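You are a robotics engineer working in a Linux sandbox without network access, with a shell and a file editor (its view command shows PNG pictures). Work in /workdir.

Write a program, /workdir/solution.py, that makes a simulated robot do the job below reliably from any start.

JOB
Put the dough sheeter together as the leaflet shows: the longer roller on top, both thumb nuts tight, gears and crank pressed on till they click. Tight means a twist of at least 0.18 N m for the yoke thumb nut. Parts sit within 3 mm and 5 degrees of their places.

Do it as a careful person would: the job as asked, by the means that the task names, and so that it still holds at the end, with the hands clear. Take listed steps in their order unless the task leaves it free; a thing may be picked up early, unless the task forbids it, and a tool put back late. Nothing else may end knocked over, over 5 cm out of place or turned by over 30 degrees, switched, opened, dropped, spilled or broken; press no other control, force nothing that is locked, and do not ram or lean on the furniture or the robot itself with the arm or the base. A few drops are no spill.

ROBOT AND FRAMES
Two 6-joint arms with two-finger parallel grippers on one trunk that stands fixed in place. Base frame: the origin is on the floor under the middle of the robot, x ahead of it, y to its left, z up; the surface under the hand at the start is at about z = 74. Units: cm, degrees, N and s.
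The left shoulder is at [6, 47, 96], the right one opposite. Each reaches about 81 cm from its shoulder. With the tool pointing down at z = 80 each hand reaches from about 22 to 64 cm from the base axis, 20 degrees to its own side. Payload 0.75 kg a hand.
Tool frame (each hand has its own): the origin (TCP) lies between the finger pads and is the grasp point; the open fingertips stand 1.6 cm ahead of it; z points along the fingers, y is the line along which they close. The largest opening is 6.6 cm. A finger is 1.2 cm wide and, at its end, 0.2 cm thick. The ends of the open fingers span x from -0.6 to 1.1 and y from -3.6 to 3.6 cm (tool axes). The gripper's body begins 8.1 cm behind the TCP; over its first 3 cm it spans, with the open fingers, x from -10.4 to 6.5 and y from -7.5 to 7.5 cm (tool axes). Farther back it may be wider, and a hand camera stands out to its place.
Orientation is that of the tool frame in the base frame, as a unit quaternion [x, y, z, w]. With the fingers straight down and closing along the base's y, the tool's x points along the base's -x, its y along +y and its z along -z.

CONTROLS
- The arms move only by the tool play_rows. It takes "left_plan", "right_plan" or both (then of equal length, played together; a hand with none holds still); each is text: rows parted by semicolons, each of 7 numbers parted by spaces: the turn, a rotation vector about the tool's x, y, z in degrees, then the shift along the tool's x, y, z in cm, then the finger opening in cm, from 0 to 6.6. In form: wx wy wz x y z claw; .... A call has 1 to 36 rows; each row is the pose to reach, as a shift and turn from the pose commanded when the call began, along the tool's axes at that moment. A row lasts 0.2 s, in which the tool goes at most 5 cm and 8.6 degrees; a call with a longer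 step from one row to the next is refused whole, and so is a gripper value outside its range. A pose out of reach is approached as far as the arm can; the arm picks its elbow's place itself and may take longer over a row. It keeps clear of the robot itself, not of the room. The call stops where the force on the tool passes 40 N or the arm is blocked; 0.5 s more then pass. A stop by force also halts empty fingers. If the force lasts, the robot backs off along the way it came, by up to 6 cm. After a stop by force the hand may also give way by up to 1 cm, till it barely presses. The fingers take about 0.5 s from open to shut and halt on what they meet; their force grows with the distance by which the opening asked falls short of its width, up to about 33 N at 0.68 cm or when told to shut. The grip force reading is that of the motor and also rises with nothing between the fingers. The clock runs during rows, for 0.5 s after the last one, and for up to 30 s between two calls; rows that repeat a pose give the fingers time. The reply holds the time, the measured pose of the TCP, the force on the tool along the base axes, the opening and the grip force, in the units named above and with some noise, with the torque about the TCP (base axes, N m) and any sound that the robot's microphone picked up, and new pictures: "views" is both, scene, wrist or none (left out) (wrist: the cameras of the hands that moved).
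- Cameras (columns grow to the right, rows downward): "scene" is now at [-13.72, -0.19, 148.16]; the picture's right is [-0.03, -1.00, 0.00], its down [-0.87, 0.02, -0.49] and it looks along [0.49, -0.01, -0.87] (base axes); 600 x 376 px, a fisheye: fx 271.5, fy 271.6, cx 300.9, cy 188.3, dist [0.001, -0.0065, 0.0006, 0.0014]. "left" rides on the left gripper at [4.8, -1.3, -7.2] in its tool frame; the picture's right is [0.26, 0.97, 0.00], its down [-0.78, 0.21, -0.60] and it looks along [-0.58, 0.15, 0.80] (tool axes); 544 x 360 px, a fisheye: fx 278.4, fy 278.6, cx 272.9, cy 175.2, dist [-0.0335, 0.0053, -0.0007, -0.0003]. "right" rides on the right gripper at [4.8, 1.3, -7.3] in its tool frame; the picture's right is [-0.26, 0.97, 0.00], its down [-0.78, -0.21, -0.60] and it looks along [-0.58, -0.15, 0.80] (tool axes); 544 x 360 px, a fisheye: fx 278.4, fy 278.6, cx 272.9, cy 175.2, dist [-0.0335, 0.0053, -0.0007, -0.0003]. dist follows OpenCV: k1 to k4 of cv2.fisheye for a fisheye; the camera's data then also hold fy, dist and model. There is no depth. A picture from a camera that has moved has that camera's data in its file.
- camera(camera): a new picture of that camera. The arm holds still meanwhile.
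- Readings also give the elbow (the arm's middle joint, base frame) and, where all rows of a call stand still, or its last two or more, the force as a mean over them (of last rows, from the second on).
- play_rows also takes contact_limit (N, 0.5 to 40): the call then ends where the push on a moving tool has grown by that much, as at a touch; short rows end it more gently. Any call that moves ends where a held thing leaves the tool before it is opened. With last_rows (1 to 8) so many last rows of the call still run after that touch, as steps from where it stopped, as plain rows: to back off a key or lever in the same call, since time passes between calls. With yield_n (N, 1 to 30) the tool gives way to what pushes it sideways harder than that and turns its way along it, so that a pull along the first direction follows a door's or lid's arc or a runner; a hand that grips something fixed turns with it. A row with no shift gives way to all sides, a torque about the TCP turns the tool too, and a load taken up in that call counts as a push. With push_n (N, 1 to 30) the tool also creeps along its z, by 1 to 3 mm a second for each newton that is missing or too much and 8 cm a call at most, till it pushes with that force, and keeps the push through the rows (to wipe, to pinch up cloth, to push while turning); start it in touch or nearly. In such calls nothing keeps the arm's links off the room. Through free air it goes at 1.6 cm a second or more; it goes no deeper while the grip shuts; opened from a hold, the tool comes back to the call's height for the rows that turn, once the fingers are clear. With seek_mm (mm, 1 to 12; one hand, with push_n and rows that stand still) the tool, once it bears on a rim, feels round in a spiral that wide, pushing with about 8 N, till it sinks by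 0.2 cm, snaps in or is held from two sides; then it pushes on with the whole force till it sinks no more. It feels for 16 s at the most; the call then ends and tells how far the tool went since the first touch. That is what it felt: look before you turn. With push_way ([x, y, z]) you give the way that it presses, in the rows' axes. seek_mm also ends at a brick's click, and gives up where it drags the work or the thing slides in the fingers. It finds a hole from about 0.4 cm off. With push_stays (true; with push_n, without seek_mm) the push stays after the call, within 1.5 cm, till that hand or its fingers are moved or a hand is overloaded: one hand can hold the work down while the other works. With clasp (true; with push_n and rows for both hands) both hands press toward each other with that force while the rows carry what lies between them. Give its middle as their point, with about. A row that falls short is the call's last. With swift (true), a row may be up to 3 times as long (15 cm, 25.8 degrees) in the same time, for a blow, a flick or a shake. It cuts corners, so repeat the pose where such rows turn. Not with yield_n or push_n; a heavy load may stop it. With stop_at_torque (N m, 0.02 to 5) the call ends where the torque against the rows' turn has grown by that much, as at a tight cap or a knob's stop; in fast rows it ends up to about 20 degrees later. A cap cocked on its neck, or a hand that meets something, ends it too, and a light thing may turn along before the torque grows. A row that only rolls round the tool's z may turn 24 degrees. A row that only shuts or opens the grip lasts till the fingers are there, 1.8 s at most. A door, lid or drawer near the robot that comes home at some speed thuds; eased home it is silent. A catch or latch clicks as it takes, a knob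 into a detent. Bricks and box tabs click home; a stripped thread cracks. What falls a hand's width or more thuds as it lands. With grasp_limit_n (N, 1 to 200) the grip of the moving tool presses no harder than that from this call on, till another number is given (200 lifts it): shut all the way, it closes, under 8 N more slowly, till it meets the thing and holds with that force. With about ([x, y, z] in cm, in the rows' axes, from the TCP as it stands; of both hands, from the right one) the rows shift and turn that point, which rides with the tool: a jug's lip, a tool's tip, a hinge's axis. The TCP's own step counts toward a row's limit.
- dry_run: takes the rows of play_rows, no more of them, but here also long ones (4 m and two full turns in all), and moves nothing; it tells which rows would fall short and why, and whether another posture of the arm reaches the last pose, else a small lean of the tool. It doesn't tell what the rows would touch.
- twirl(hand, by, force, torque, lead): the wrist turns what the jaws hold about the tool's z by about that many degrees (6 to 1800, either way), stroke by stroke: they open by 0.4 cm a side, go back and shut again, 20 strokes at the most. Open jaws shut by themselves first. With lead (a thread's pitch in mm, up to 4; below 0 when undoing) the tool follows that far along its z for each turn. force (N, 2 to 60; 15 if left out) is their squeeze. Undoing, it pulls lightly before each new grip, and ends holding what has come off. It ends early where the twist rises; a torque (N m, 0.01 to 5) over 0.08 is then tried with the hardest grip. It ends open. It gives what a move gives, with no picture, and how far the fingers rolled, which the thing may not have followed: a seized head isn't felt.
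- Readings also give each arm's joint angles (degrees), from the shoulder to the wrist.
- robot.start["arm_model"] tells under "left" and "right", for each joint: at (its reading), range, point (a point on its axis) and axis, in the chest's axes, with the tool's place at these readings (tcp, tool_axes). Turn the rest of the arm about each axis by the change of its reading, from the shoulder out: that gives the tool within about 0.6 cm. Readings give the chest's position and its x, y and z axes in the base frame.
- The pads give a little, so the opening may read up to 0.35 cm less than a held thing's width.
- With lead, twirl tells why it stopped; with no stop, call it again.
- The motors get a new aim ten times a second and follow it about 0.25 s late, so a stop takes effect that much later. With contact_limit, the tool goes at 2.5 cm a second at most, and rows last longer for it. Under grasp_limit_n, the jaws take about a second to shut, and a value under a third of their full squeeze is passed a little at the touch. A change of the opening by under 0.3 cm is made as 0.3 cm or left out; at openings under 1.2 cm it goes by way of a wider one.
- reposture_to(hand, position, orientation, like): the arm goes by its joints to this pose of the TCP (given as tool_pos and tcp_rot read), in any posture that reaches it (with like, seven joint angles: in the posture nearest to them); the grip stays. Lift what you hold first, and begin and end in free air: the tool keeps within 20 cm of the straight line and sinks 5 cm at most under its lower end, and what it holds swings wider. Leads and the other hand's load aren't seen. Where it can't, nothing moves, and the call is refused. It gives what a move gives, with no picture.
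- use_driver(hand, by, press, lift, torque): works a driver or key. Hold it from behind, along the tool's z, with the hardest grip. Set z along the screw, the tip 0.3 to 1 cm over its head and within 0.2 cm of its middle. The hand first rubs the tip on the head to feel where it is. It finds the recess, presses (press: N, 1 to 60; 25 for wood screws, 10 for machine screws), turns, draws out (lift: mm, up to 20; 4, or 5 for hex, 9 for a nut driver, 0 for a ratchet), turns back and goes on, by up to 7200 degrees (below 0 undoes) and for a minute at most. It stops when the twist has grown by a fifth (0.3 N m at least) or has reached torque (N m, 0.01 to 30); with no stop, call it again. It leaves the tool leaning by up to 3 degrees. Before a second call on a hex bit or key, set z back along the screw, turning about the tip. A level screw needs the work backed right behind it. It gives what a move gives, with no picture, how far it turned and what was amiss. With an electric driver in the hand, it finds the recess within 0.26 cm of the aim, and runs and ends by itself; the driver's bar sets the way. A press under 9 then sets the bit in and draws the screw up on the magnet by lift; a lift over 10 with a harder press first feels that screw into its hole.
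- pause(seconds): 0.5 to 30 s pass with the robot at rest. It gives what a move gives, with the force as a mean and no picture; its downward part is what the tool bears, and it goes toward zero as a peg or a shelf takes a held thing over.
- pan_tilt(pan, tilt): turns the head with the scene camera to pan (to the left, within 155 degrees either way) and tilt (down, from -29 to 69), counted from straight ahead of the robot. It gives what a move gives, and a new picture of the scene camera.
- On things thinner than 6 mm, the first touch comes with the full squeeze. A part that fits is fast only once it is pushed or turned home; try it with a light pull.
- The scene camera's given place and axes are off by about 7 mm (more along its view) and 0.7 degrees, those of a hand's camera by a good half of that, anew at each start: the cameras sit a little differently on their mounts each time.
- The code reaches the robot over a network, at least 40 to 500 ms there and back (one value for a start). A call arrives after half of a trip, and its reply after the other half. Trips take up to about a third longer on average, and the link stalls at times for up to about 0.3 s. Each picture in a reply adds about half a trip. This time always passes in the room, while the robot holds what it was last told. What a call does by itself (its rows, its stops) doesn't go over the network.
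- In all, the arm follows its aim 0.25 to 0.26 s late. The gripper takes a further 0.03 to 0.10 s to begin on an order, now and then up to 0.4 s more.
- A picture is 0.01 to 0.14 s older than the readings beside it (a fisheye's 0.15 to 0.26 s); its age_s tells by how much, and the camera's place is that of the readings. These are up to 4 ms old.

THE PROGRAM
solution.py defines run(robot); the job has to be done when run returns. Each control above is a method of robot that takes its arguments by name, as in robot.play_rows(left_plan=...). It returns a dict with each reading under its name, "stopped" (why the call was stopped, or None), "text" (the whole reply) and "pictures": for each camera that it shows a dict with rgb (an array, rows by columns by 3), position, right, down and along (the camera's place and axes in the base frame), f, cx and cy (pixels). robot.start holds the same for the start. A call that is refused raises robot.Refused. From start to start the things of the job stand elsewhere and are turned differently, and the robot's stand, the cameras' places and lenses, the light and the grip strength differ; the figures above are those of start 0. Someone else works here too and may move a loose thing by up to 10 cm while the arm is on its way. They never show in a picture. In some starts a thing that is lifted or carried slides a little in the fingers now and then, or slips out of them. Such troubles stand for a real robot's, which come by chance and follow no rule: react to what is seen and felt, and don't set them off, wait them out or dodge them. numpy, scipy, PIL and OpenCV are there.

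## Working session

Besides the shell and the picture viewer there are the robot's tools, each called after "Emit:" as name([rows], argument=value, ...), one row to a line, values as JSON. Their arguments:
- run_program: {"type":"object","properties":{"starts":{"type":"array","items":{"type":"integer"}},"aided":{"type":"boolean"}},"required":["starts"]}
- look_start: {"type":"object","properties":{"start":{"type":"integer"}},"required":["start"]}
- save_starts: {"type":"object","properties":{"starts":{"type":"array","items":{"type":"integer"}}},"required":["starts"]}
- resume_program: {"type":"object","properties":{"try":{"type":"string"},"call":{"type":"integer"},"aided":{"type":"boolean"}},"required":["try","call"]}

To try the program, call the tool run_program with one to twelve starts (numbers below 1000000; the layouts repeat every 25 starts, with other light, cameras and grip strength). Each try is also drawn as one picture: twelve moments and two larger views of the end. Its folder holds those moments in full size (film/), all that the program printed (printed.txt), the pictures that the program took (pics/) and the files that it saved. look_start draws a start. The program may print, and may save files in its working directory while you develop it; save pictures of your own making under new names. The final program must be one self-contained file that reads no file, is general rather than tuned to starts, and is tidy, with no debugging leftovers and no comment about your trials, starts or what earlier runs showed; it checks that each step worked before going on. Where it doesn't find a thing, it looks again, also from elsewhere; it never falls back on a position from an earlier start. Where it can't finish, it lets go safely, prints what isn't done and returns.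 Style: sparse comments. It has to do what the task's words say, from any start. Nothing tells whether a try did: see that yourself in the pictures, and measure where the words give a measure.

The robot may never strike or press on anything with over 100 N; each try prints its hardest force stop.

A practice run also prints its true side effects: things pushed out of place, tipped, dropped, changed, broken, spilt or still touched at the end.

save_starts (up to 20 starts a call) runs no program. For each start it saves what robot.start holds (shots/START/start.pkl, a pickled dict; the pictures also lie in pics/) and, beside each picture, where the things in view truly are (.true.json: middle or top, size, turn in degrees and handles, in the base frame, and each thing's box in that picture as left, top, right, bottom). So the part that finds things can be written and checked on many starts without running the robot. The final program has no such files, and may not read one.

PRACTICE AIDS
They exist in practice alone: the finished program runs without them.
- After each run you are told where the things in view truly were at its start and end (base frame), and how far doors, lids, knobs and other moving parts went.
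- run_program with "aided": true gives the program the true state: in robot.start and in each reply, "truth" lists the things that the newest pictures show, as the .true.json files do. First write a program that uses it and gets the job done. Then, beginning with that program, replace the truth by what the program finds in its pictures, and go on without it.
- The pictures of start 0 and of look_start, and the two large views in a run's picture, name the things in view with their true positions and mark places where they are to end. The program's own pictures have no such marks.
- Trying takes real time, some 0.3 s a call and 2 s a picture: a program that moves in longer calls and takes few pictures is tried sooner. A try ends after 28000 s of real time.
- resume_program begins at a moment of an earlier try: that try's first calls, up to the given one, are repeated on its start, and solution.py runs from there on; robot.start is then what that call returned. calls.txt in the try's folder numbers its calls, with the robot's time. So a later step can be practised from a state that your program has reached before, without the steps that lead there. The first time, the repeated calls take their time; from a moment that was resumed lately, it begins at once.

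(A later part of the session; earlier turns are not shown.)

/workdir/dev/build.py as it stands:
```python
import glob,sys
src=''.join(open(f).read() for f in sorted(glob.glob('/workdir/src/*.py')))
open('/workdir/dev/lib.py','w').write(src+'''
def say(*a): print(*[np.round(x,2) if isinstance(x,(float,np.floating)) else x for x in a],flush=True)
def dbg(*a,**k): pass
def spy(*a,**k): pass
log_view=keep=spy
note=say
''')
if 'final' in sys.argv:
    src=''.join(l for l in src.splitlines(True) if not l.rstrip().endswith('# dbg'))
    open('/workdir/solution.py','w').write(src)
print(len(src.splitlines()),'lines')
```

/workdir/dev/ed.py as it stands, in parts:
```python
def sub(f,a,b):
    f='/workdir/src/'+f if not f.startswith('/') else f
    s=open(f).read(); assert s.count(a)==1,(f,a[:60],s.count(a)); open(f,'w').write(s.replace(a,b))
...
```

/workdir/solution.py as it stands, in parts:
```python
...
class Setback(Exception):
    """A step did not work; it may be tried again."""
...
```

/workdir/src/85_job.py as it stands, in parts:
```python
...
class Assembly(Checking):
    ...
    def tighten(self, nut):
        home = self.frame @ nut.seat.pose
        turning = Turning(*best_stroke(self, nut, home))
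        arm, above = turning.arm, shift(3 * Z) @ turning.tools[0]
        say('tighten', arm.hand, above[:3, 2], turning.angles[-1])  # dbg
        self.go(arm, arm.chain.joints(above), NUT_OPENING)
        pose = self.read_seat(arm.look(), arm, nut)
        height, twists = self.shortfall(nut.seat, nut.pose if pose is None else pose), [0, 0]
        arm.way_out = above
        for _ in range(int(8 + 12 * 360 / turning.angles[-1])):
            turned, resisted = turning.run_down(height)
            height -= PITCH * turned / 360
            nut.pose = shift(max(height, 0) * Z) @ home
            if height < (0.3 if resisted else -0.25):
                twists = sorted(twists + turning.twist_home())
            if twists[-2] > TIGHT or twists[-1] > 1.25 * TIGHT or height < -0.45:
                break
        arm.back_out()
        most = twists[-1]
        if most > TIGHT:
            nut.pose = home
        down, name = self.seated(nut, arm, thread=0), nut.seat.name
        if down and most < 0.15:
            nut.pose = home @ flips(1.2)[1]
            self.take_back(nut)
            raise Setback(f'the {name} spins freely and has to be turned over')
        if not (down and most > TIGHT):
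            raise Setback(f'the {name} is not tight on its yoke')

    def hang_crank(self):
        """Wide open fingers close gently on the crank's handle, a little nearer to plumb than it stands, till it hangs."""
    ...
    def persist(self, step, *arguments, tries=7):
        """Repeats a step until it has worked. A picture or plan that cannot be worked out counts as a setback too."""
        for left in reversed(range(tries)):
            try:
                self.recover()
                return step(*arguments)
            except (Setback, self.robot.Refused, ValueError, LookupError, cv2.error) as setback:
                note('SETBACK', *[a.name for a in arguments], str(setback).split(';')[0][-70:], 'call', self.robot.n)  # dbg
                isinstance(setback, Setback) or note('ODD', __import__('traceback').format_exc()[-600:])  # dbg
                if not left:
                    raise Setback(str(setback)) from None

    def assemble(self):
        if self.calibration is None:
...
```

Emit:
run_program(starts=[197,198,199,200,201,202,203,204,205,206,207,208])

```text
start 197: the program ran to its end; ended at 1516 s after 614 calls; force stops 0; side effects: none; picture: runs/066_start197/film.png
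truly, at the start (base frame, cm): brass bottom bearing middle [24.1, -4.6, 74.7], turned -77.0 degrees; brass bottom bearing middle [53.6, -6.3, 74.7], turned 92.0 degrees; white middle bearing middle [24.2, 7.0, 75.9], turned 173.0 degrees; white middle bearing middle [27.2, 40.1, 75.9], turned 120.0 degrees; black top bearing middle [30.7, 21.5, 75.7], turned -77.0 degrees; black top bearing middle [30.3, 0.2, 75.7], turned 44.0 degrees; lower sheeter roller middle [43.9, 35.4, 76.6], turned -33.0 degrees; upper sheeter roller middle [50.0, 30.6, 76.6], turned 147.0 degrees; green sheeter yoke middle [36.3, -25.5, 74.5], turned -20.0 degrees; green sheeter yoke middle [30.4, -45.4, 74.5], turned 146.0 degrees; yoke thumb nut middle [54.6, -43.8, 74.6], turned -55.0 degrees; yoke thumb nut middle [41.5, -16.2, 74.6], turned 108.0 degrees; white sheeter gear middle [50.1, -14.8, 75.1], turned -139.0 degrees; red sheeter gear middle [32.3, -16.7, 75.1], turned 107.0 degrees; sheeter crank middle [42.3, -39.5, 75.0], turned -108.0 degrees; roller rest middle [47.6, 34.1, 74.7], turned -123.0 degrees
truly, at the end (base frame, cm): black top bearing middle [40.0, 7.4, 87.0], turned 90.0 degrees; black top bearing middle [40.0, -7.4, 87.0], turned -90.0 degrees; lower sheeter roller middle [40.0, -0.9, 81.6], turned 0.0 degrees; upper sheeter roller middle [39.9, -1.7, 85.3], turned 180.0 degrees; green sheeter yoke middle [40.0, 7.5, 89.3], turned -90.0 degrees; green sheeter yoke middle [40.0, -7.3, 89.3], turned -90.0 degrees; yoke thumb nut middle [37.3, 7.4, 90.4], turned 87.0 degrees; yoke thumb nut middle [37.3, -7.4, 90.4], turned 12.0 degrees; red sheeter gear middle [39.9, -9.8, 85.3], turned 0.0 degrees; sheeter crank middle [39.9, -13.9, 82.3], turned 178.0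 degrees; roller rest middle [47.6, 34.1, 74.7], turned -123.0 degrees
The dough sheeter is put together.

start 198: the program ran to its end; ended at 1716 s after 626 calls; force stops 0; side effects: none; picture: runs/066_start198/film.png
truly, at the start (base frame, cm): brass bottom bearing middle [30.2, -13.9, 74.7], turned 18.0 degrees; brass bottom bearing middle [31.4, -27.1, 74.7], turned -66.0 degrees; white middle bearing middle [41.9, 31.5, 75.9], turned -96.0 degrees; white middle bearing middle [38.7, 18.7, 75.9], turned -130.0 degrees; black top bearing middle [29.4, 21.3, 75.7], turned 4.0 degrees; black top bearing middle [63.7, -1.0, 75.7], turned -175.0 degrees; lower sheeter roller middle [52.2, 14.2, 76.6], turned 11.0 degrees; upper sheeter roller middle [59.9, 14.9, 76.6], turned -169.0 degrees; green sheeter yoke middle [61.9, -45.8, 74.5], turned 61.0 degrees; green sheeter yoke middle [64.0, -25.1, 74.5], turned 169.0 degrees; yoke thumb nut middle [56.8, -29.0, 74.6], turned 3.0 degrees; yoke thumb nut middle [62.3, -57.9, 74.6], turned -83.0 degrees; white sheeter gear middle [42.9, -42.0, 75.1], turned 29.0 degrees; red sheeter gear middle [47.3, -33.5, 75.1], turned -55.0 degrees; sheeter crank middle [30.0, -46.5, 75.0], turned 170.0 degrees; roller rest middle [55.8, 15.8, 74.7], turned -79.0 degrees
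truly, at the end (base frame, cm): brass bottom bearing middle [45.0, -7.6, 80.9], turned 90.0 degrees; brass bottom bearing middle [45.0, -22.4, 80.9], turned 90.0 degrees; white middle bearing middle [45.0, -22.4, 83.5], turned -90.0 degrees; white middle bearing middle [45.0, -7.5, 83.5], turned -90.0 degrees; black top bearing middle [45.0, -7.5, 87.0], turned -90.0 degrees; black top bearing middle [45.0, -22.4, 87.0], turned 90.0 degrees; lower sheeter roller middle [45.0, -15.9, 81.6], turned 0.0 degrees; upper sheeter roller middle [45.0, -16.7, 85.3], turned 180.0 degrees; green sheeter yoke middle [44.9, -7.6, 89.3], turned 90.0 degrees; green sheeter yoke middle [45.1, -22.4, 89.3], turned 90.0 degrees; yoke thumb nut middle [42.3, -7.6, 90.4], turned 96.0 degrees; yoke thumb nut middle [42.3, -22.4, 90.4], turned 10.0 degrees; white sheeter gear middle [45.0, -24.8, 81.6], turned 180.0 degrees; sheeter crank middle [45.1, -28.9, 82.3], turned 0.0 degrees
The dough sheeter is put together.

start 199: the program ran to its end; ended at 1967 s after 680 calls; force stops 0; side effects: none; picture: runs/066_start199/film.png
truly, at the start (base frame, cm): brass bottom bearing middle [51.2, 20.5, 74.7], turned 91.0 degrees; brass bottom bearing middle [21.7, 49.6, 74.7], turned -90.0 degrees; white middle bearing middle [32.4, 38.8, 75.9], turned 110.0 degrees; white middle bearing middle [27.7, 30.2, 75.9], turned 18.0 degrees; black top bearing middle [28.0, 14.7, 75.7], turned 57.0 degrees; black top bearing middle [23.7, 38.0, 75.7], turned 33.0 degrees; lower sheeter roller middle [46.8, 42.1, 76.6], turned 20.0 degrees; upper sheeter roller middle [54.3, 44.0, 76.6], turned -160.0 degrees; green sheeter yoke middle [51.5, -18.4, 74.5], turned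 117.0 degrees; yoke thumb nut middle [36.4, -7.5, 74.6], turned -53.0 degrees; yoke thumb nut middle [48.1, -9.3, 74.6], turned 23.0 degrees; white sheeter gear middle [35.2, -16.8, 75.1], turned 66.0 degrees; red sheeter gear middle [26.0, -4.1, 75.1], turned 81.0 degrees; sheeter crank middle [43.2, -31.6, 75.0], turned -115.0 degrees; roller rest middle [50.1, 44.2, 74.7], turned -70.0 degrees; dough sheeter leaflet middle [74.3, 2.2, 87.3], turned -99.0 degrees
truly, at the end (base frame, cm): brass bottom bearing middle [40.0, 2.5, 80.9], turned -90.0 degrees; white middle bearing middle [40.0, 2.6, 83.5], turned -90.0 degrees; black top bearing middle [40.0, 17.4, 87.0], turned 90.0 degrees; black top bearing middle [40.0, 2.6, 87.0], turned -90.0 degrees; lower sheeter roller middle [40.0, 9.1, 81.6], turned 0.0 degrees; upper sheeter roller middle [40.0, 8.3, 85.3], turned 180.0 degrees; green sheeter yoke middle [40.0, 2.6, 89.3], turned -90.0 degrees; green sheeter yoke middle [40.0, 17.4, 89.3], turned 89.0 degrees; yoke thumb nut middle [37.3, 17.4, 90.4], turned 29.0 degrees; yoke thumb nut middle [37.3, 2.6, 90.4], turned -7.0 degrees; white sheeter gear middle [39.9, 0.2, 81.6], turned 180.0 degrees; red sheeter gear middle [40.0, 0.2, 85.3], turned 180.0 degrees; sheeter crank middle [39.9, -3.9, 82.3], turned 178.0 degrees; roller rest middle [50.1, 44.2, 74.7], turned -70.0 degrees
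The dough sheeter is put together.

start 200: the program ran to its end; ended at 1646 s after 671 calls; force stops 0; side effects: none; picture: runs/066_start200/film.png
truly, at the start (base frame, cm): brass bottom bearing middle [28.8, 24.3, 74.7], turned 95.0 degrees; brass bottom bearing middle [27.6, 18.6, 74.7], turned 106.0 degrees; white middle bearing middle [52.1, 2.7, 75.9], turned 28.0 degrees; white middle bearing middle [23.3, -0.6, 75.9], turned 21.0 degrees; black top bearing middle [27.5, 10.7, 75.7], turned 163.0 degrees; black top bearing middle [61.3, 7.7, 75.7], turned -173.0 degrees; lower sheeter roller middle [42.9, 20.7, 76.6], turned 13.0 degrees; upper sheeter roller middle [50.5, 21.7, 76.6], turned -167.0 degrees; green sheeter yoke middle [50.6, -28.2, 74.5], turned -100.0 degrees; green sheeter yoke middle [37.8, -38.2, 74.5], turned -52.0 degrees; yoke thumb nut middle [66.1, -27.7, 74.6], turned -149.0 degrees; yoke thumb nut middle [43.8, -21.2, 74.6], turned 88.0 degrees; white sheeter gear middle [49.5, -54.8, 75.1], turned -161.0 degrees; red sheeter gear middle [32.7, -28.1, 75.1], turned 70.0 degrees; sheeter crank middle [57.7, -8.6, 75.0], turned 36.0 degrees; roller rest middle [46.4, 22.5, 74.7], turned -77.0 degrees
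truly, at the end (base frame, cm): black top bearing middle [40.0, 2.4, 87.0], turned -90.0 degrees; black top bearing middle [40.0, -12.4, 87.0], turned -90.0 degrees; lower sheeter roller middle [40.0, -5.9, 81.6], turned 0.0 degrees; upper sheeter roller middle [40.0, -6.7, 85.3], turned 180.0 degrees; green sheeter yoke middle [40.1, 2.4, 89.3], turned -90.0 degrees; green sheeter yoke middle [40.0, -12.4, 89.3], turned -89.0 degrees; yoke thumb nut middle [37.3, -12.4, 90.4], turned -91.0 degrees; yoke thumb nut middle [37.3, 2.4, 90.4], turned 11.0 degrees; white sheeter gear middle [40.0, -14.8, 81.6], turned 0.0 degrees; red sheeter gear middle [40.0, -14.8, 85.3], turned 180.0 degrees; sheeter crank middle [40.0, -18.9, 82.3], turned 3.0 degrees
The dough sheeter is put together.

start 201: the program ran to its end; ended at 2095 s after 837 calls; force stops 0; side effects: none; picture: runs/066_start201/film.png
truly, at the start (base frame, cm): brass bottom bearing middle [38.8, 27.5, 74.7], turned -12.0 degrees; brass bottom bearing middle [39.9, -17.5, 74.7], turned 58.0 degrees; white middle bearing middle [42.4, -3.2, 75.9], turned -179.0 degrees; white middle bearing middle [44.6, 24.3, 75.9], turned 133.0 degrees; black top bearing middle [46.6, 38.9, 75.7], turned 37.0 degrees; black top bearing middle [63.3, 12.4, 75.7], turned 149.0 degrees; lower sheeter roller middle [57.0, 30.8, 76.6], turned -28.0 degrees; upper sheeter roller middle [63.4, 26.5, 76.6], turned 152.0 degrees; green sheeter yoke middle [67.5, -14.2, 74.5], turned 131.0 degrees; green sheeter yoke middle [51.8, -20.4, 74.5], turned -156.0 degrees; yoke thumb nut middle [58.9, -36.9, 74.6], turned 127.0 degrees; yoke thumb nut middle [52.8, -32.1, 74.6], turned -1.0 degrees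; white sheeter gear middle [40.8, -29.4, 75.1], turned -159.0 degrees; red sheeter gear middle [62.5, -50.2, 75.1], turned 66.0 degrees; sheeter crank middle [63.8, -25.6, 75.0], turned 41.0 degrees; roller rest middle [60.8, 29.8, 74.7], turned -118.0 degrees
truly, at the end (base frame, cm): brass bottom bearing middle [55.0, 2.4, 80.9], turned 89.0 degrees; brass bottom bearing middle [55.0, -12.5, 80.9], turned 90.0 degrees; white middle bearing middle [55.0, -12.5, 83.5], turned 90.0 degrees; white middle bearing middle [55.0, 2.4, 83.5], turned 90.0 degrees; black top bearing middle [55.0, 2.4, 87.0], turned 90.0 degrees; black top bearing middle [55.0, -12.5, 87.0], turned 90.0 degrees; lower sheeter roller middle [55.0, -6.1, 81.6], turned 0.0 degrees; upper sheeter roller middle [55.0, -6.9, 85.3], turned 180.0 degrees; green sheeter yoke middle [55.1, 2.3, 89.3], turned -90.0 degrees; green sheeter yoke middle [55.1, -12.3, 89.3], turned 90.0 degrees; yoke thumb nut middle [52.3, -12.4, 90.4], turned 40.0 degrees; yoke thumb nut middle [52.3, 2.4, 90.4], turned -50.0 degrees; white sheeter gear middle [54.9, -15.0, 81.6], turned 0.0 degrees; red sheeter gear middle [55.0, -14.9, 85.3], turned 0.0 degrees; sheeter crank middle [55.2, -19.1, 82.3], turned 0.0 degrees
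The dough sheeter is put together.

start 202: the program ran to its end; ended at 1580 s after 651 calls; force stops 0; side effects: none; picture: runs/066_start202/film.png
truly, at the start (base frame, cm): brass bottom bearing middle [46.8, 14.6, 74.7], turned -78.0 degrees; brass bottom bearing middle [31.0, -5.7, 74.7], turned -73.0 degrees; white middle bearing middle [29.3, 11.7, 75.9], turned -89.0 degrees; white middle bearing middle [31.6, 38.5, 75.9], turned 113.0 degrees; black top bearing middle [24.7, 6.4, 75.7], turned 153.0 degrees; black top bearing middle [36.7, 17.9, 75.7], turned -102.0 degrees; lower sheeter roller middle [42.3, 31.1, 76.6], turned -16.0 degrees; upper sheeter roller middle [49.5, 28.3, 76.6], turned 164.0 degrees; green sheeter yoke middle [25.5, -5.3, 74.5], turned 5.0 degrees; green sheeter yoke middle [63.7, -29.9, 74.5], turned -17.0 degrees; yoke thumb nut middle [51.5, -35.3, 74.6], turned -130.0 degrees; yoke thumb nut middle [28.8, -40.3, 74.6], turned 61.0 degrees; white sheeter gear middle [44.3, -34.3, 75.1], turned 4.0 degrees; red sheeter gear middle [32.5, -27.9, 75.1], turned -46.0 degrees; sheeter crank middle [44.0, -21.3, 75.0], turned 130.0 degrees; roller rest middle [46.3, 31.0, 74.7], turned -106.0 degrees
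truly, at the end (base frame, cm): black top bearing middle [40.0, -7.4, 87.0], turned 90.0 degrees; black top bearing middle [40.0, 7.5, 87.0], turned 90.0 degrees; lower sheeter roller middle [40.0, -0.9, 81.6], turned 0.0 degrees; upper sheeter roller middle [40.0, -1.7, 85.3], turned -180.0 degrees; green sheeter yoke middle [40.1, -7.3, 89.3], turned -90.0 degrees; green sheeter yoke middle [40.0, 7.4, 89.3], turned -90.0 degrees; yoke thumb nut middle [37.3, -7.4, 90.4], turned -40.0 degrees; yoke thumb nut middle [37.3, 7.4, 90.4], turned -19.0 degrees; white sheeter gear middle [40.0, -9.8, 81.6], turned -180.0 degrees; red sheeter gear middle [40.0, -9.7, 85.3], turned 0.0 degrees; sheeter crank middle [40.0, -13.9, 82.3], turned 178.0 degrees; roller rest middle [46.2, 31.0, 74.7], turned -106.0 degrees
The dough sheeter is put together.

start 203: the program ran to its end; ended at 2023 s after 730 calls; force stops 0; side effects: none; picture: runs/066_start203/film.png
truly, at the start (base frame, cm): brass bottom bearing middle [33.6, 6.4, 74.7], turned -162.0 degrees; white middle bearing middle [32.8, -1.3, 75.9], turned -161.0 degrees; white middle bearing middle [35.1, 14.6, 75.9], turned -11.0 degrees; black top bearing middle [44.6, 37.1, 75.7], turned 152.0 degrees; black top bearing middle [34.1, 34.5, 75.7], turned -118.0 degrees; lower sheeter roller middle [51.8, 33.9, 76.6], turned -10.0 degrees; upper sheeter roller middle [59.3, 31.8, 76.6], turned 170.0 degrees; green sheeter yoke middle [54.2, -31.7, 74.5], turned -61.0 degrees; green sheeter yoke middle [34.7, -13.3, 74.5], turned 32.0 degrees; yoke thumb nut middle [43.0, -32.5, 74.6], turned -82.0 degrees; yoke thumb nut middle [60.6, -37.6, 74.6], turned -69.0 degrees; white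 sheeter gear middle [53.3, -17.2, 75.1], turned 6.0 degrees; red sheeter gear middle [34.8, -30.6, 75.1], turned -85.0 degrees; sheeter crank middle [46.9, -45.2, 75.0], turned 175.0 degrees; roller rest middle [55.8, 34.1, 74.7], turned -100.0 degrees
truly, at the end (base frame, cm): brass bottom bearing middle [50.0, -7.4, 80.9], turned 90.0 degrees; white middle bearing middle [50.0, -7.4, 83.5], turned 90.0 degrees; white middle bearing middle [50.0, 7.4, 83.5], turned 90.0 degrees; black top bearing middle [50.0, 7.4, 87.0], turned -90.0 degrees; black top bearing middle [50.0, -7.4, 87.0], turned 90.0 degrees; lower sheeter roller middle [49.9, -0.9, 81.6], turned 0.0 degrees; upper sheeter roller middle [50.0, -1.7, 85.3], turned -180.0 degrees; green sheeter yoke middle [50.0, -7.4, 89.3], turned -90.0 degrees; green sheeter yoke middle [49.9, 7.4, 89.3], turned 90.0 degrees; yoke thumb nut middle [47.3, -7.4, 90.4], turned -129.0 degrees; yoke thumb nut middle [47.3, 7.4, 90.4], turned 34.0 degrees; red sheeter gear middle [50.0, -9.8, 85.3], turned 180.0 degrees; sheeter crank middle [50.1, -13.9, 82.3], turned 1.0 degrees; roller rest middle [55.6, 34.2, 74.7], turned -101.0 degrees
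The dough sheeter is put together.

start 204: the program ran to its end; ended at 2157 s after 735 calls; force stops 0; side effects: none; picture: runs/066_start204/film.png
truly, at the start (base frame, cm): brass bottom bearing middle [35.7, 2.2, 74.7], turned -3.0 degrees; brass bottom bearing middle [41.9, 22.2, 74.7], turned -6.0 degrees; white middle bearing middle [34.3, 10.0, 75.9], turned -147.0 degrees; white middle bearing middle [46.6, 42.9, 75.9], turned 83.0 degrees; black top bearing middle [34.6, 19.8, 75.7], turned -105.0 degrees; lower sheeter roller middle [58.2, 29.9, 76.6], turned -34.0 degrees; upper sheeter roller middle [64.1, 25.0, 76.6], turned 146.0 degrees; green sheeter yoke middle [46.3, -32.9, 74.5], turned 13.0 degrees; green sheeter yoke middle [57.3, -46.8, 74.5], turned 71.0 degrees; yoke thumb nut middle [38.8, -48.1, 74.6], turned 82.0 degrees; yoke thumb nut middle [40.1, -39.0, 74.6], turned -19.0 degrees; white sheeter gear middle [54.4, -21.8, 75.1], turned 89.0 degrees; red sheeter gear middle [62.6, -13.8, 75.1], turned 57.0 degrees; sheeter crank middle [75.5, -40.3, 75.0], turned -74.0 degrees; roller rest middle [61.9, 28.5, 74.7], turned -124.0 degrees
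truly, at the end (base frame, cm): brass bottom bearing middle [50.0, -12.4, 80.9], turned -90.0 degrees; brass bottom bearing middle [50.0, 2.5, 80.9], turned 90.0 degrees; white middle bearing middle [50.0, -12.4, 83.5], turned 90.0 degrees; white middle bearing middle [50.0, 2.5, 83.5], turned -90.0 degrees; black top bearing middle [50.0, 2.5, 87.0], turned 90.0 degrees; black top bearing middle [50.0, -12.4, 87.0], turned -90.0 degrees; lower sheeter roller middle [50.0, -5.9, 81.6], turned 0.0 degrees; upper sheeter roller middle [50.0, -6.8, 85.3], turned 0.0 degrees; green sheeter yoke middle [50.1, 2.4, 89.3], turned 90.0 degrees; green sheeter yoke middle [50.0, -12.4, 89.3], turned 90.0 degrees; yoke thumb nut middle [47.3, 2.4, 90.4], turned 16.0 degrees; yoke thumb nut middle [47.3, -12.4, 90.4], turned -49.0 degrees; white sheeter gear middle [50.0, -14.7, 81.5], turned 0.0 degrees; red sheeter gear middle [50.0, -14.9, 85.3], turned -180.0 degrees; sheeter crank middle [49.9, -19.0, 82.3], turned 179.0 degrees
The dough sheeter is put together.

start 205: the program ran to its end; ended at 1585 s after 611 calls; force stops 0; side effects: none; picture: runs/066_start205/film.png
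truly, at the start (base frame, cm): brass bottom bearing middle [46.7, 4.2, 74.7], turned -158.0 degrees; brass bottom bearing middle [33.1, -7.4, 74.7], turned -116.0 degrees; white middle bearing middle [38.9, 29.2, 75.9], turned 0.0 degrees; white middle bearing middle [35.8, 4.5, 75.9], turned -167.0 degrees; black top bearing middle [36.5, 21.8, 75.7], turned 156.0 degrees; black top bearing middle [33.0, -1.9, 75.7], turned 6.0 degrees; lower sheeter roller middle [52.9, 19.5, 76.6], turned 12.0 degrees; upper sheeter roller middle [60.6, 20.4, 76.6], turned -168.0 degrees; green sheeter yoke middle [47.8, -45.2, 74.5], turned 170.0 degrees; green sheeter yoke middle [61.2, -32.8, 74.5], turned -165.0 degrees; yoke thumb nut middle [41.6, -41.5, 74.6], turned -99.0 degrees; yoke thumb nut middle [50.8, -27.0, 74.6], turned 174.0 degrees; white sheeter gear middle [29.3, -28.2, 75.1], turned 159.0 degrees; red sheeter gear middle [31.5, -18.7, 75.1], turned -174.0 degrees; sheeter crank middle [60.7, -17.8, 75.0], turned -121.0 degrees; roller rest middle [56.5, 21.2, 74.7], turned -78.0 degrees
truly, at the end (base frame, cm): brass bottom bearing middle [45.0, -17.4, 80.9], turned -90.0 degrees; black top bearing middle [45.0, -17.4, 87.0], turned 90.0 degrees; black top bearing middle [45.0, -2.5, 87.0], turned -90.0 degrees; lower sheeter roller middle [45.0, -10.9, 81.6], turned 0.0 degrees; upper sheeter roller middle [45.0, -11.7, 85.3], turned 180.0 degrees; green sheeter yoke middle [45.1, -2.6, 89.3], turned -89.0 degrees; green sheeter yoke middle [45.0, -17.4, 89.3], turned -89.0 degrees; yoke thumb nut middle [42.3, -2.6, 90.4], turned 166.0 degrees; yoke thumb nut middle [42.3, -17.4, 90.4], turned -104.0 degrees; white sheeter gear middle [45.0,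 -19.7, 81.6], turned 180.0 degrees; red sheeter gear middle [45.0, -19.8, 85.3], turned 180.0 degrees; sheeter crank middle [45.0, -23.9, 82.3], turned 1.0 degrees
The dough sheeter is put together.

start 206: the program ran to its end; ended at 1909 s after 751 calls; force stops 0; side effects: none; picture: runs/066_start206/film.png
truly, at the start (base frame, cm): brass bottom bearing middle [29.4, 39.0, 74.7], turned -30.0 degrees; brass bottom bearing middle [30.0, 46.4, 74.7], turned -77.0 degrees; white middle bearing middle [30.5, -5.6, 75.9], turned -84.0 degrees; black top bearing middle [37.2, 25.5, 75.7], turned -46.0 degrees; black top bearing middle [47.1, 25.0, 75.7], turned -148.0 degrees; lower sheeter roller middle [44.9, 41.9, 76.6], turned 8.0 degrees; upper sheeter roller middle [52.6, 42.3, 76.6], turned -172.0 degrees; green sheeter yoke middle [54.4, -38.8, 74.5], turned -11.0 degrees; green sheeter yoke middle [54.8, -13.5, 74.5], turned 156.0 degrees; yoke thumb nut middle [31.4, -15.5, 74.6], turned -33.0 degrees; yoke thumb nut middle [50.8, -31.5, 74.6], turned 89.0 degrees; white sheeter gear middle [51.0, -21.6, 75.1], turned -177.0 degrees; red sheeter gear middle [37.1, -28.5, 75.1], turned 76.0 degrees; sheeter crank middle [41.0, -8.4, 75.0], turned 49.0 degrees; roller rest middle [48.6, 43.4, 74.7], turned -82.0 degrees
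truly, at the end (base frame, cm): brass bottom bearing middle [40.0, 2.6, 80.9], turned 90.0 degrees; white middle bearing middle [40.0, 2.6, 83.5], turned 90.0 degrees; black top bearing middle [40.0, 2.6, 87.0], turned 90.0 degrees; lower sheeter roller middle [40.0, 9.0, 81.6], turned 0.0 degrees; upper sheeter roller middle [40.0, 8.2, 85.3], turned 180.0 degrees; green sheeter yoke middle [40.0, 17.4, 89.3], turned -91.0 degrees; green sheeter yoke middle [40.0, 2.7, 89.3], turned 90.0 degrees; yoke thumb nut middle [37.3, 17.4, 90.4], turned 39.0 degrees; yoke thumb nut middle [37.3, 2.6, 90.4], turned 78.0 degrees; white sheeter gear middle [39.9, 0.1, 81.6], turned 180.0 degrees; red sheeter gear middle [40.0, 0.1, 85.3], turned -1.0 degrees; sheeter crank middle [40.1, -4.0, 82.3], turned 0.0 degrees; roller rest middle [48.5, 43.4, 74.7], turned -82.0 degrees
The dough sheeter is put together.

start 207: the program ran to its end; ended at 1535 s after 643 calls; force stops 0; side effects: none; picture: runs/066_start207/film.png
truly, at the start (base frame, cm): brass bottom bearing middle [23.0, 42.3, 74.7], turned -58.0 degrees; white middle bearing middle [27.3, 60.0, 75.9], turned -63.0 degrees; white middle bearing middle [24.8, 34.5, 75.9], turned -93.0 degrees; black top bearing middle [29.9, 22.8, 75.7], turned -62.0 degrees; black top bearing middle [54.0, 30.2, 75.7], turned -87.0 degrees; lower sheeter roller middle [37.2, 46.8, 76.6], turned 11.0 degrees; upper sheeter roller middle [44.9, 47.5, 76.6], turned -169.0 degrees; green sheeter yoke middle [28.6, -11.0, 74.5], turned 146.0 degrees; green sheeter yoke middle [45.3, 0.3, 74.5], turned 159.0 degrees; yoke thumb nut middle [37.1, 0.3, 74.6], turned -6.0 degrees; yoke thumb nut middle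 [26.1, -1.5, 74.6], turned 48.0 degrees; white sheeter gear middle [42.0, -22.0, 75.1], turned 3.0 degrees; red sheeter gear middle [28.4, 8.2, 75.1], turned 33.0 degrees; sheeter crank middle [50.3, -13.0, 75.0], turned 115.0 degrees
truly, at the end (base frame, cm): lower sheeter roller middle [40.0, 19.1, 81.6], turned 0.0 degrees; upper sheeter roller middle [40.0, 18.3, 85.3], turned 180.0 degrees; green sheeter yoke middle [40.0, 27.4, 89.3], turned 90.0 degrees; green sheeter yoke middle [40.1, 12.5, 89.3], turned 90.0 degrees; yoke thumb nut middle [37.3, 12.6, 90.4], turned 75.0 degrees; yoke thumb nut middle [37.3, 27.4, 90.4], turned 121.0 degrees; white sheeter gear middle [40.0, 10.2, 81.6], turned 0.0 degrees; red sheeter gear middle [40.0, 10.2, 85.3], turned 180.0 degrees; sheeter crank middle [39.9, 6.1, 82.3], turned 4.0 degrees; roller rest middle [40.7, 48.4, 74.7], turned -79.0 degrees
The dough sheeter is put together.

start 208: the program ran to its end; ended at 2031 s after 668 calls; force stops 0; side effects: none; picture: runs/066_start208/film.png
truly, at the start (base frame, cm): brass bottom bearing middle [38.3, 14.5, 74.7], turned 152.0 degrees; brass bottom bearing middle [28.4, -6.4, 74.7], turned 124.0 degrees; white middle bearing middle [27.7, 39.1, 75.9], turned 57.0 degrees; white middle bearing middle [40.1, 36.2, 75.9], turned -74.0 degrees; black top bearing middle [27.2, 25.2, 75.7], turned -137.0 degrees; black top bearing middle [46.6, 12.7, 75.7], turned 51.0 degrees; lower sheeter roller middle [54.9, 21.8, 76.6], turned 2.0 degrees; upper sheeter roller middle [62.6, 21.3, 76.6], turned -178.0 degrees; green sheeter yoke middle [39.3, -31.2, 74.5], turned 126.0 degrees; yoke thumb nut middle [61.3, -41.2, 74.6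], turned -73.0 degrees; yoke thumb nut middle [66.8, -9.9, 74.6], turned -160.0 degrees; white sheeter gear middle [41.9, -21.1, 75.1], turned -75.0 degrees; red sheeter gear middle [31.0, -29.2, 75.1], turned -72.0 degrees; sheeter crank middle [35.9, -44.1, 75.0], turned -135.0 degrees
truly, at the end (base frame, cm): brass bottom bearing middle [45.0, -7.4, 80.9], turned 90.0 degrees; white middle bearing middle [45.0, -7.5, 83.5], turned -90.0 degrees; black top bearing middle [45.0, 7.4, 87.0], turned 90.0 degrees; black top bearing middle [45.0, -7.4, 87.0], turned 90.0 degrees; lower sheeter roller middle [45.0, -0.9, 81.6], turned 0.0 degrees; upper sheeter roller middle [45.0, -1.7, 85.3], turned 180.0 degrees; green sheeter yoke middle [45.0, -7.4, 89.3], turned 90.0 degrees; green sheeter yoke middle [45.0, 7.4, 89.3], turned 90.0 degrees; yoke thumb nut middle [42.3, 7.4, 90.4], turned 10.0 degrees; yoke thumb nut middle [42.3, -7.4, 90.4], turned -81.0 degrees; white sheeter gear middle [45.0, -9.8, 81.6], turned 180.0 degrees; red sheeter gear middle [45.0, -9.8, 85.3], turned 0.0 degrees; sheeter crank middle [45.0, -13.9, 82.3], turned 3.0 degrees
The dough sheeter is put together.
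```

```bash
cd /workdir; cmp solution.py tmp/final_v3.py && echo same; ls runs/066_start197 runs/066_start197/film; head -5 runs/066_start197/calls.txt; for s in $(seq 197 208); do echo "== $s: $(cat runs/066_start$s/printed.txt | tr '\n' ' ')"; grep -v "^[0-9]* [0-9.]* s [a-z_]*$" runs/066_start$s/calls.txt | cut -c1-150 | head -12; done; cat src/82_nuts.py
```

```text
same
runs/066_start197:
calls.txt
film
film.png
pics
printed.txt
solution.py

runs/066_start197/film:
00_0s.png
01_35s.png
02_93s.png
03_157s.png
04_251s.png
05_350s.png
06_547s.png
07_751s.png
08_927s.png
09_1087s.png
10_1348s.png
11_1516s.png
1 1.7 s reposture_to
2 4.5 s play_rows
3 5.3 s reposture_to
4 8.8 s play_rows
5 9.9 s pan_tilt
== 197: The dough sheeter is put together. 
== 198: The dough sheeter is put together. 
== 199: The dough sheeter is put together. 
== 200: The dough sheeter is put together. 
== 201: The dough sheeter is put together. 
== 202: The dough sheeter is put together. 
== 203: The dough sheeter is put together. 
== 204: The dough sheeter is put together. 
== 205: The dough sheeter is put together. 
== 206: The dough sheeter is put together. 
== 207: The dough sheeter is put together. 
== 208: The dough sheeter is put together. 


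# ---------------------------------------------------------------- turning a nut

NUT_OPENING = 4.2
TIGHT = 0.28
STROKE_STEP = 4


def best_stroke(place, nut, home):
    """The arm that turns the nut fastest, and its tool poses round the stud, clockwise from above.

    The fingertips stay well above the yoke, since the arm sinks a little as it turns.
    """
    obstacles, body = place.obstacles(but=[nut]), hand_body(NUT_OPENING)
    strokes = []
    for arm, tilt in itertools.product(place.arms, TILTS):
        tools = home @ spin(Z, -np.arange(0, 720, STROKE_STEP)) @ grip_poses(0.55 * Z, X, -Z, np.array([tilt]), 0.3)
        q, above = arm.chain.joints(tools), arm.chain.joints(shift(3 * Z) @ tools)
        good = np.maximum(posture_cost(arm, q), posture_cost(arm, above)) < 5
        good[1:] &= np.abs(np.diff(q, axis=0)).max(1) < 4 * STROKE_STEP
        good[good] = obstacles.gap(arm.chain, body, q[good], 0.3) > 0.15 if good.any() else []
        runs = [list(run) for ok, run in itertools.groupby(range(len(good)), good.__getitem__) if ok]
        run = max(runs, key=len, default=[])[:81 if tilt == 0 else 36]
        if len(run) > 10:
            seconds = 5 + 2 * travel(q[run][1:], q[run][:-1]).sum()
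            strokes.append((seconds / len(run), arm, tools[run]))
    if not strokes:
        raise Setback('no hand can turn the thumb nut')
    return min(strokes, key=lambda stroke: stroke[0])[1:]


class Turning:
    """A hand at a nut. Angles count along its stroke."""

    def __init__(self, arm, lowest):
        self.arm, self.lowest, self.tools = arm, lowest, lowest
        self.angles = STROKE_STEP * np.arange(len(lowest))

    def angle(self):
        middle = len(self.tools) // 2
        return self.angles[middle] - untwist(self.arm.tool @ inverse(self.tools[middle]))[5]

    def sweep(self, angle, speed, **options):
        """Turns at speed degrees a row. Tells whether something resisted."""
        steps = np.linspace(self.angle(), angle, int(abs(angle - self.angle()) / STROKE_STEP) + 2)[1:]
        path = np.column_stack([np.interp(steps, self.angles, q) for q in self.arm.chain.joints(self.tools).T])
        try:
            self.arm.follow(path, speed / 2.1, **options)
        except Stopped as stop:
            say('  ', stop)  # dbg
            return True
        return False

    def grip(self, height):
        arm = self.arm
        self.tools = shift(0.7 * np.clip(height, 0, THREAD) * Z) @ self.lowest
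        if norm((arm.tool - self.tools[0])[:3, 3]) > 0.8:
            arm.slide(self.tools[0], pace=1.2)
        arm.settle(self.tools[0], [0.16, 0.16, 0.14, 1.2, 1.2, 8], tries=3)
        say('  at', err(arm, self.tools[0]))  # dbg
        arm.grip(0)

    def release(self):
        """Opens and goes back. After a slip or a stop the hand does so above the nut, with its aim renewed."""
        arm = self.arm
        if arm.width > 2.2:
            arm.grip(NUT_OPENING)
        if arm.width < 2.2 or arm.lost or self.sweep(0, 8, stop_at_torque=0.2):
            arm.slide(shift(2 * Z) @ arm.tool)
            arm.grip(NUT_OPENING)
            arm.resume()
            self.tools = shift(2 * Z) @ self.lowest
            self.sweep(0, 8)

    def run_down(self, height):
        """One stroke. Returns how far it turned, and whether the nut resisted."""
        self.grip(height)
        resisted = self.arm.width > 2.2 and self.sweep(self.angles[-1], 6.5, stop_at_torque=0.12)
        turned, resisted = self.angle(), resisted or self.arm.reading('ft_torque')[2] > 0.2
        say('  turned', turned, self.arm.width, self.arm.reading('ft_torque'), self.arm.reading('wrist_force'), err(self.arm, self.tools[0])[:3], self.arm.reply['t'])  # dbg
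        self.release()
        return turned, resisted

    def twist_home(self):
        """Turns on in small steps. Returns the twists that the nut took."""
        self.grip(0)
        twists = []
        for angle in np.arange(6, 37, 6):
            if self.arm.width < 2.2 or self.sweep(angle, 2) or min(twists[-2:], default=0) > TIGHT:
                break
            twists.append(self.arm.reading('ft_torque')[2])
            say('  twist', angle, self.angle(), self.arm.reading('ft_torque'), self.arm.reading('wrist_force'), self.arm.width)  # dbg
        self.release()
        return twists
```

View /workdir/runs/066_start197/film.png

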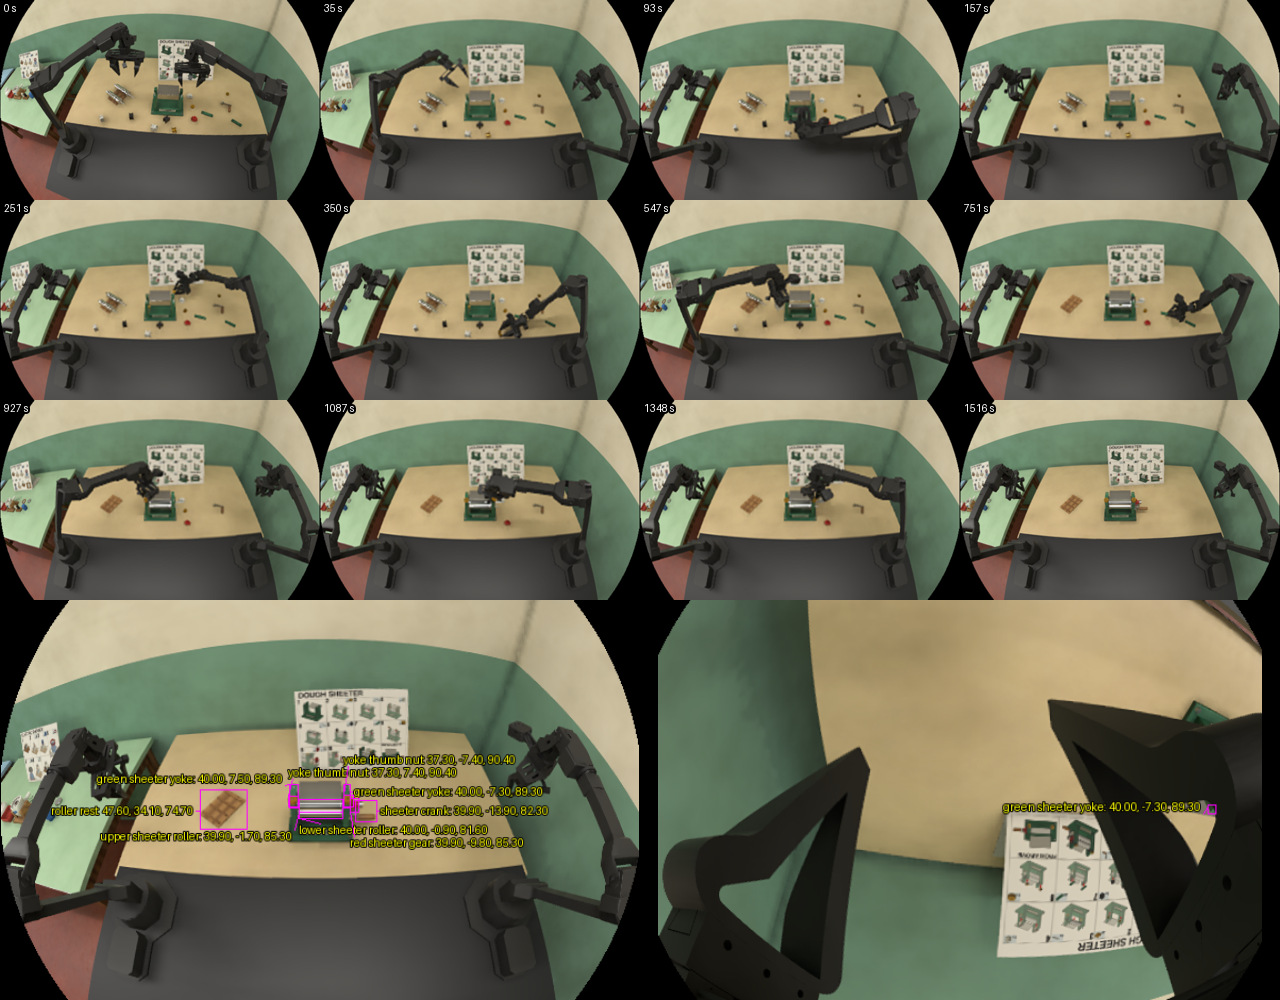

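```bash
cd /workdir; ls runs/066_start197/pics | tail -4; python - <<'E'
import glob,cv2,numpy as np,json,re
ims=[]
for s in range(197,209):
    f=sorted((x for x in glob.glob(f'runs/066_start{s}/pics/*.png') if 'scene' not in x),key=lambda x:int(re.findall(r'/(\d+)_',x)[-1]))[-1]
    im=cv2.imread(f);cv2.putText(im,str(s),(8,24),0,.8,(255,255,0),2);ims.append(im)
    C=[l.split() for l in open(f'runs/066_start{s}/calls.txt')]
    print(s,'head looks at calls',[c[0] for c in C if c[-1]=='pan_tilt'])
cv2.imwrite('tmp/a.png',np.vstack([np.hstack(ims[i:i+4]) for i in (0,4,8)]))
E
```

```text
668_right.json
668_right.png
670_right.json
670_right.png
197 head looks at calls ['5', '40', '54', '178']
198 head looks at calls ['5', '37', '49', '61', '74']
199 head looks at calls ['5', '39', '52', '66', '80', '241', '280']
200 head looks at calls ['5', '38', '53', '66']
201 head looks at calls ['5', '38', '50']
202 head looks at calls ['5', '39', '53', '67']
203 head looks at calls ['5', '40', '54', '68', '83', '135', '162']
204 head looks at calls ['5', '40', '56', '176', '247', '260', '288']
205 head looks at calls ['5', '37', '51']
206 head looks at calls ['5', '40', '53', '69', '240']
207 head looks at calls ['5', '37', '51', '120', '538']
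208 head looks at calls ['5', '38', '53', '68', '279', '291', '303', '344', '355']
```

View /workdir/tmp/a.png

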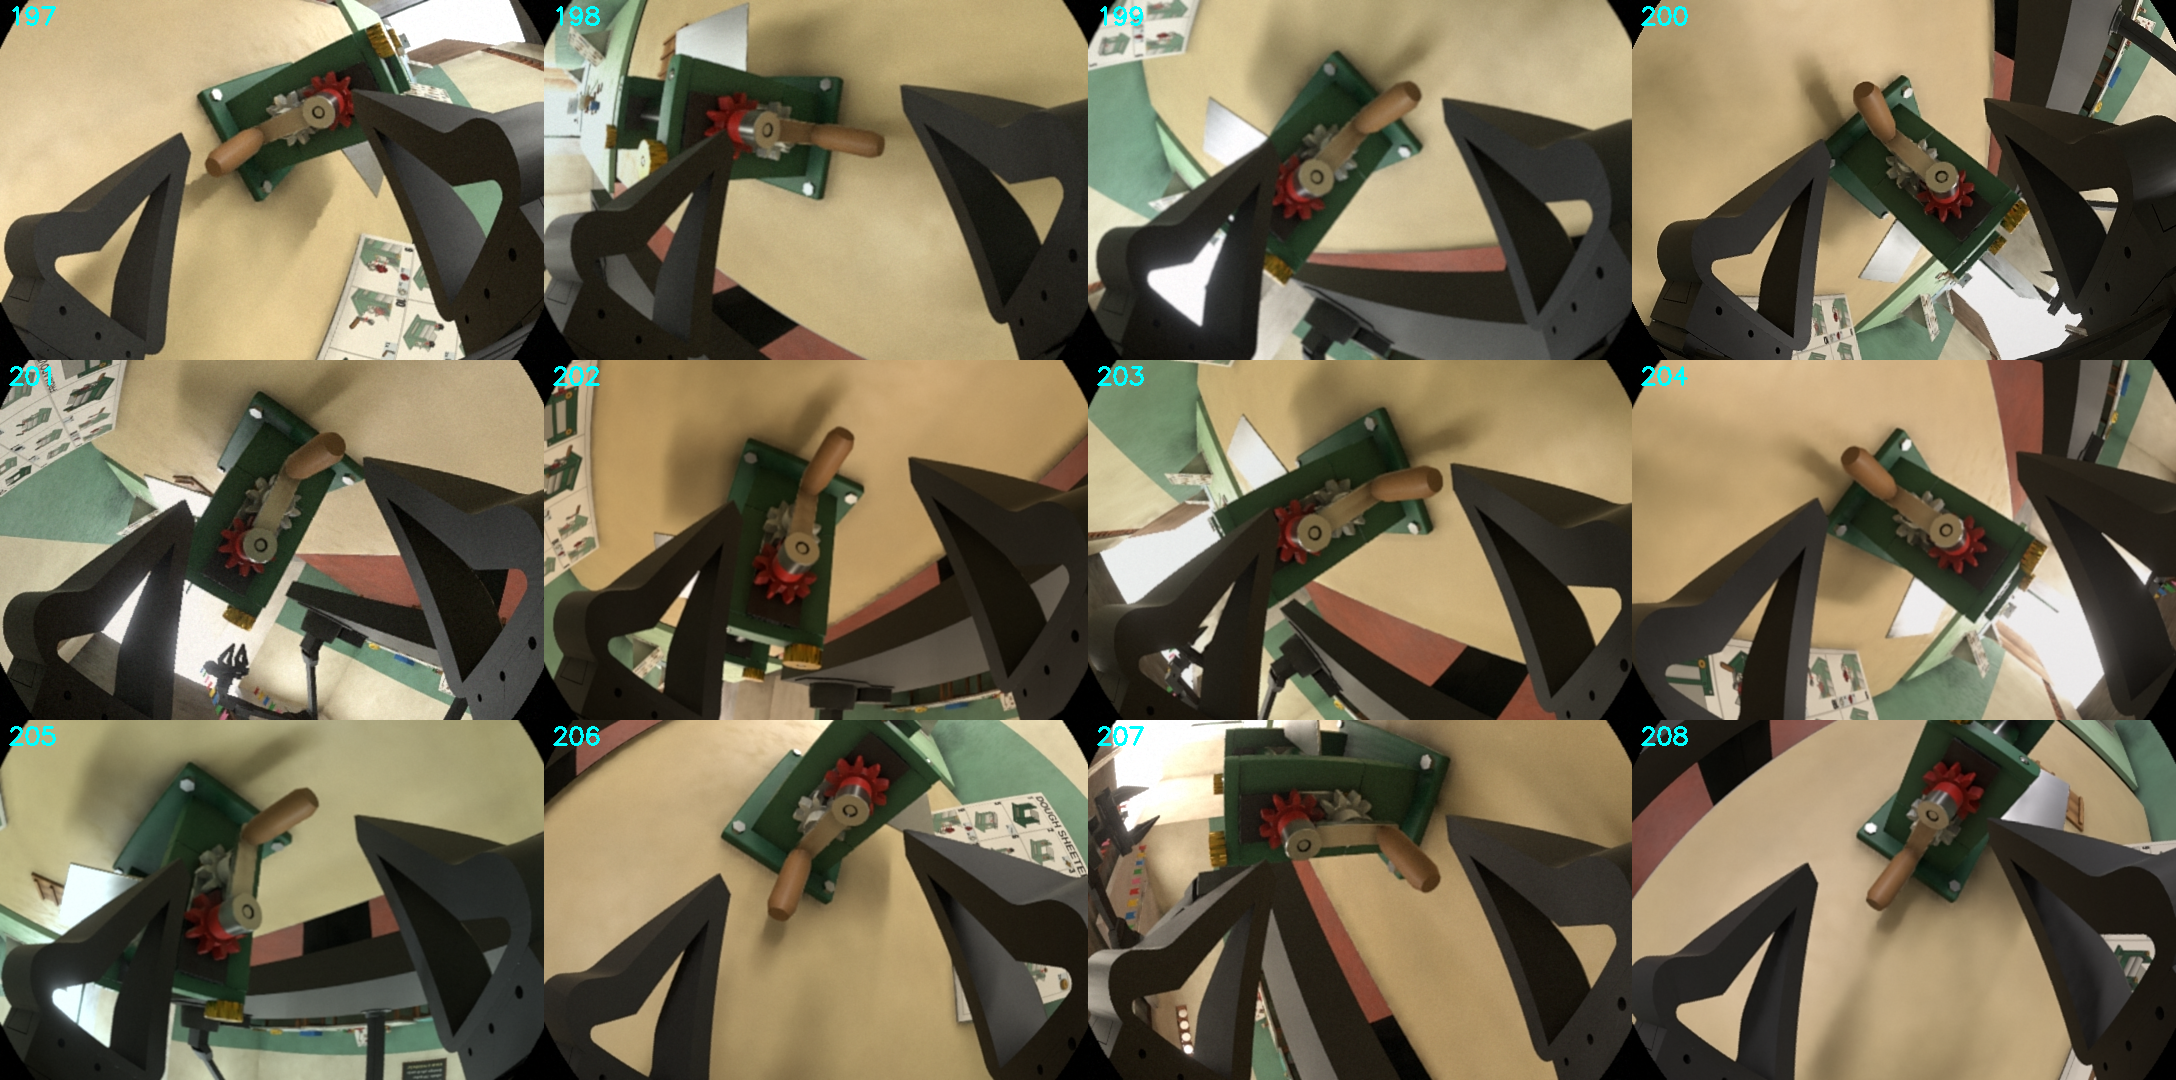

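```bash
cd /workdir/dev; grep -n "Stopped" -B3 -A3 ../src/40_arm.py | sed -n 1,60p; cat > /tmp/e.py <<'E'
from ed import *
sub('85_job.py','''                if not left:
                    raise Setback(str(setback)) from None
''','''                if not left:
                    raise Setback(str(setback)) from None
                print(f'Trying again: {setback}'.split(';')[0])
''')
sub('85_job.py','''            raise Setback(f'the {name} is not tight on its yoke')
''','''            raise Setback(f'the {name} is not tight on its yoke')
        print(f'The {name} is tight at {most:.2f} N m.')
''')
E
PYTHONPATH=. python /tmp/e.py; python build.py; python build.py final; python lint.py; diff ../tmp/final_v3.py ../solution.py; cp ../solution.py ../tmp/final_v4.py
```

```text
12-SCATTER = np.array([0.05, 0.12, 0.15, 0.12, 0.12, 0.15])
13-
14-
15:class Stopped(Setback):
16-    pass
17-
18-
--
115-            self.aim = self.read.copy() if stopped else batch[-1]
116-            if stopped:
117-                self.lost = True
118:                raise Stopped(f'the {self.hand} arm stopped: {stopped}')
119-
120-    def follow(self, path, pace=3.5, rest=0, extra=0.0, **options):
121-        """Follows joint angles at pace (cm a row), with the aim led by what weight and friction take."""
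--
194-        moment = np.cross(at - self.tool[:3, 3], force) / 100
195-        try:
196-            self.play([self.slack_aim() + GIVE * (np.degrees(J[:3]).T @ force / 100 + J[3:].T @ moment)] * 4)
197:        except Stopped as stop:
198-            if 'left the tool' in str(stop):
199-                raise
200-            return force
3078 lines
3039 lines
local unused pin _side 1355
3039 lines 152363 chars
2955a2956
>         print(f'The {name} is tight at {most:.2f} N m.')
3005a3007
>                 print(f'Trying again: {setback}'.split(';')[0])
```

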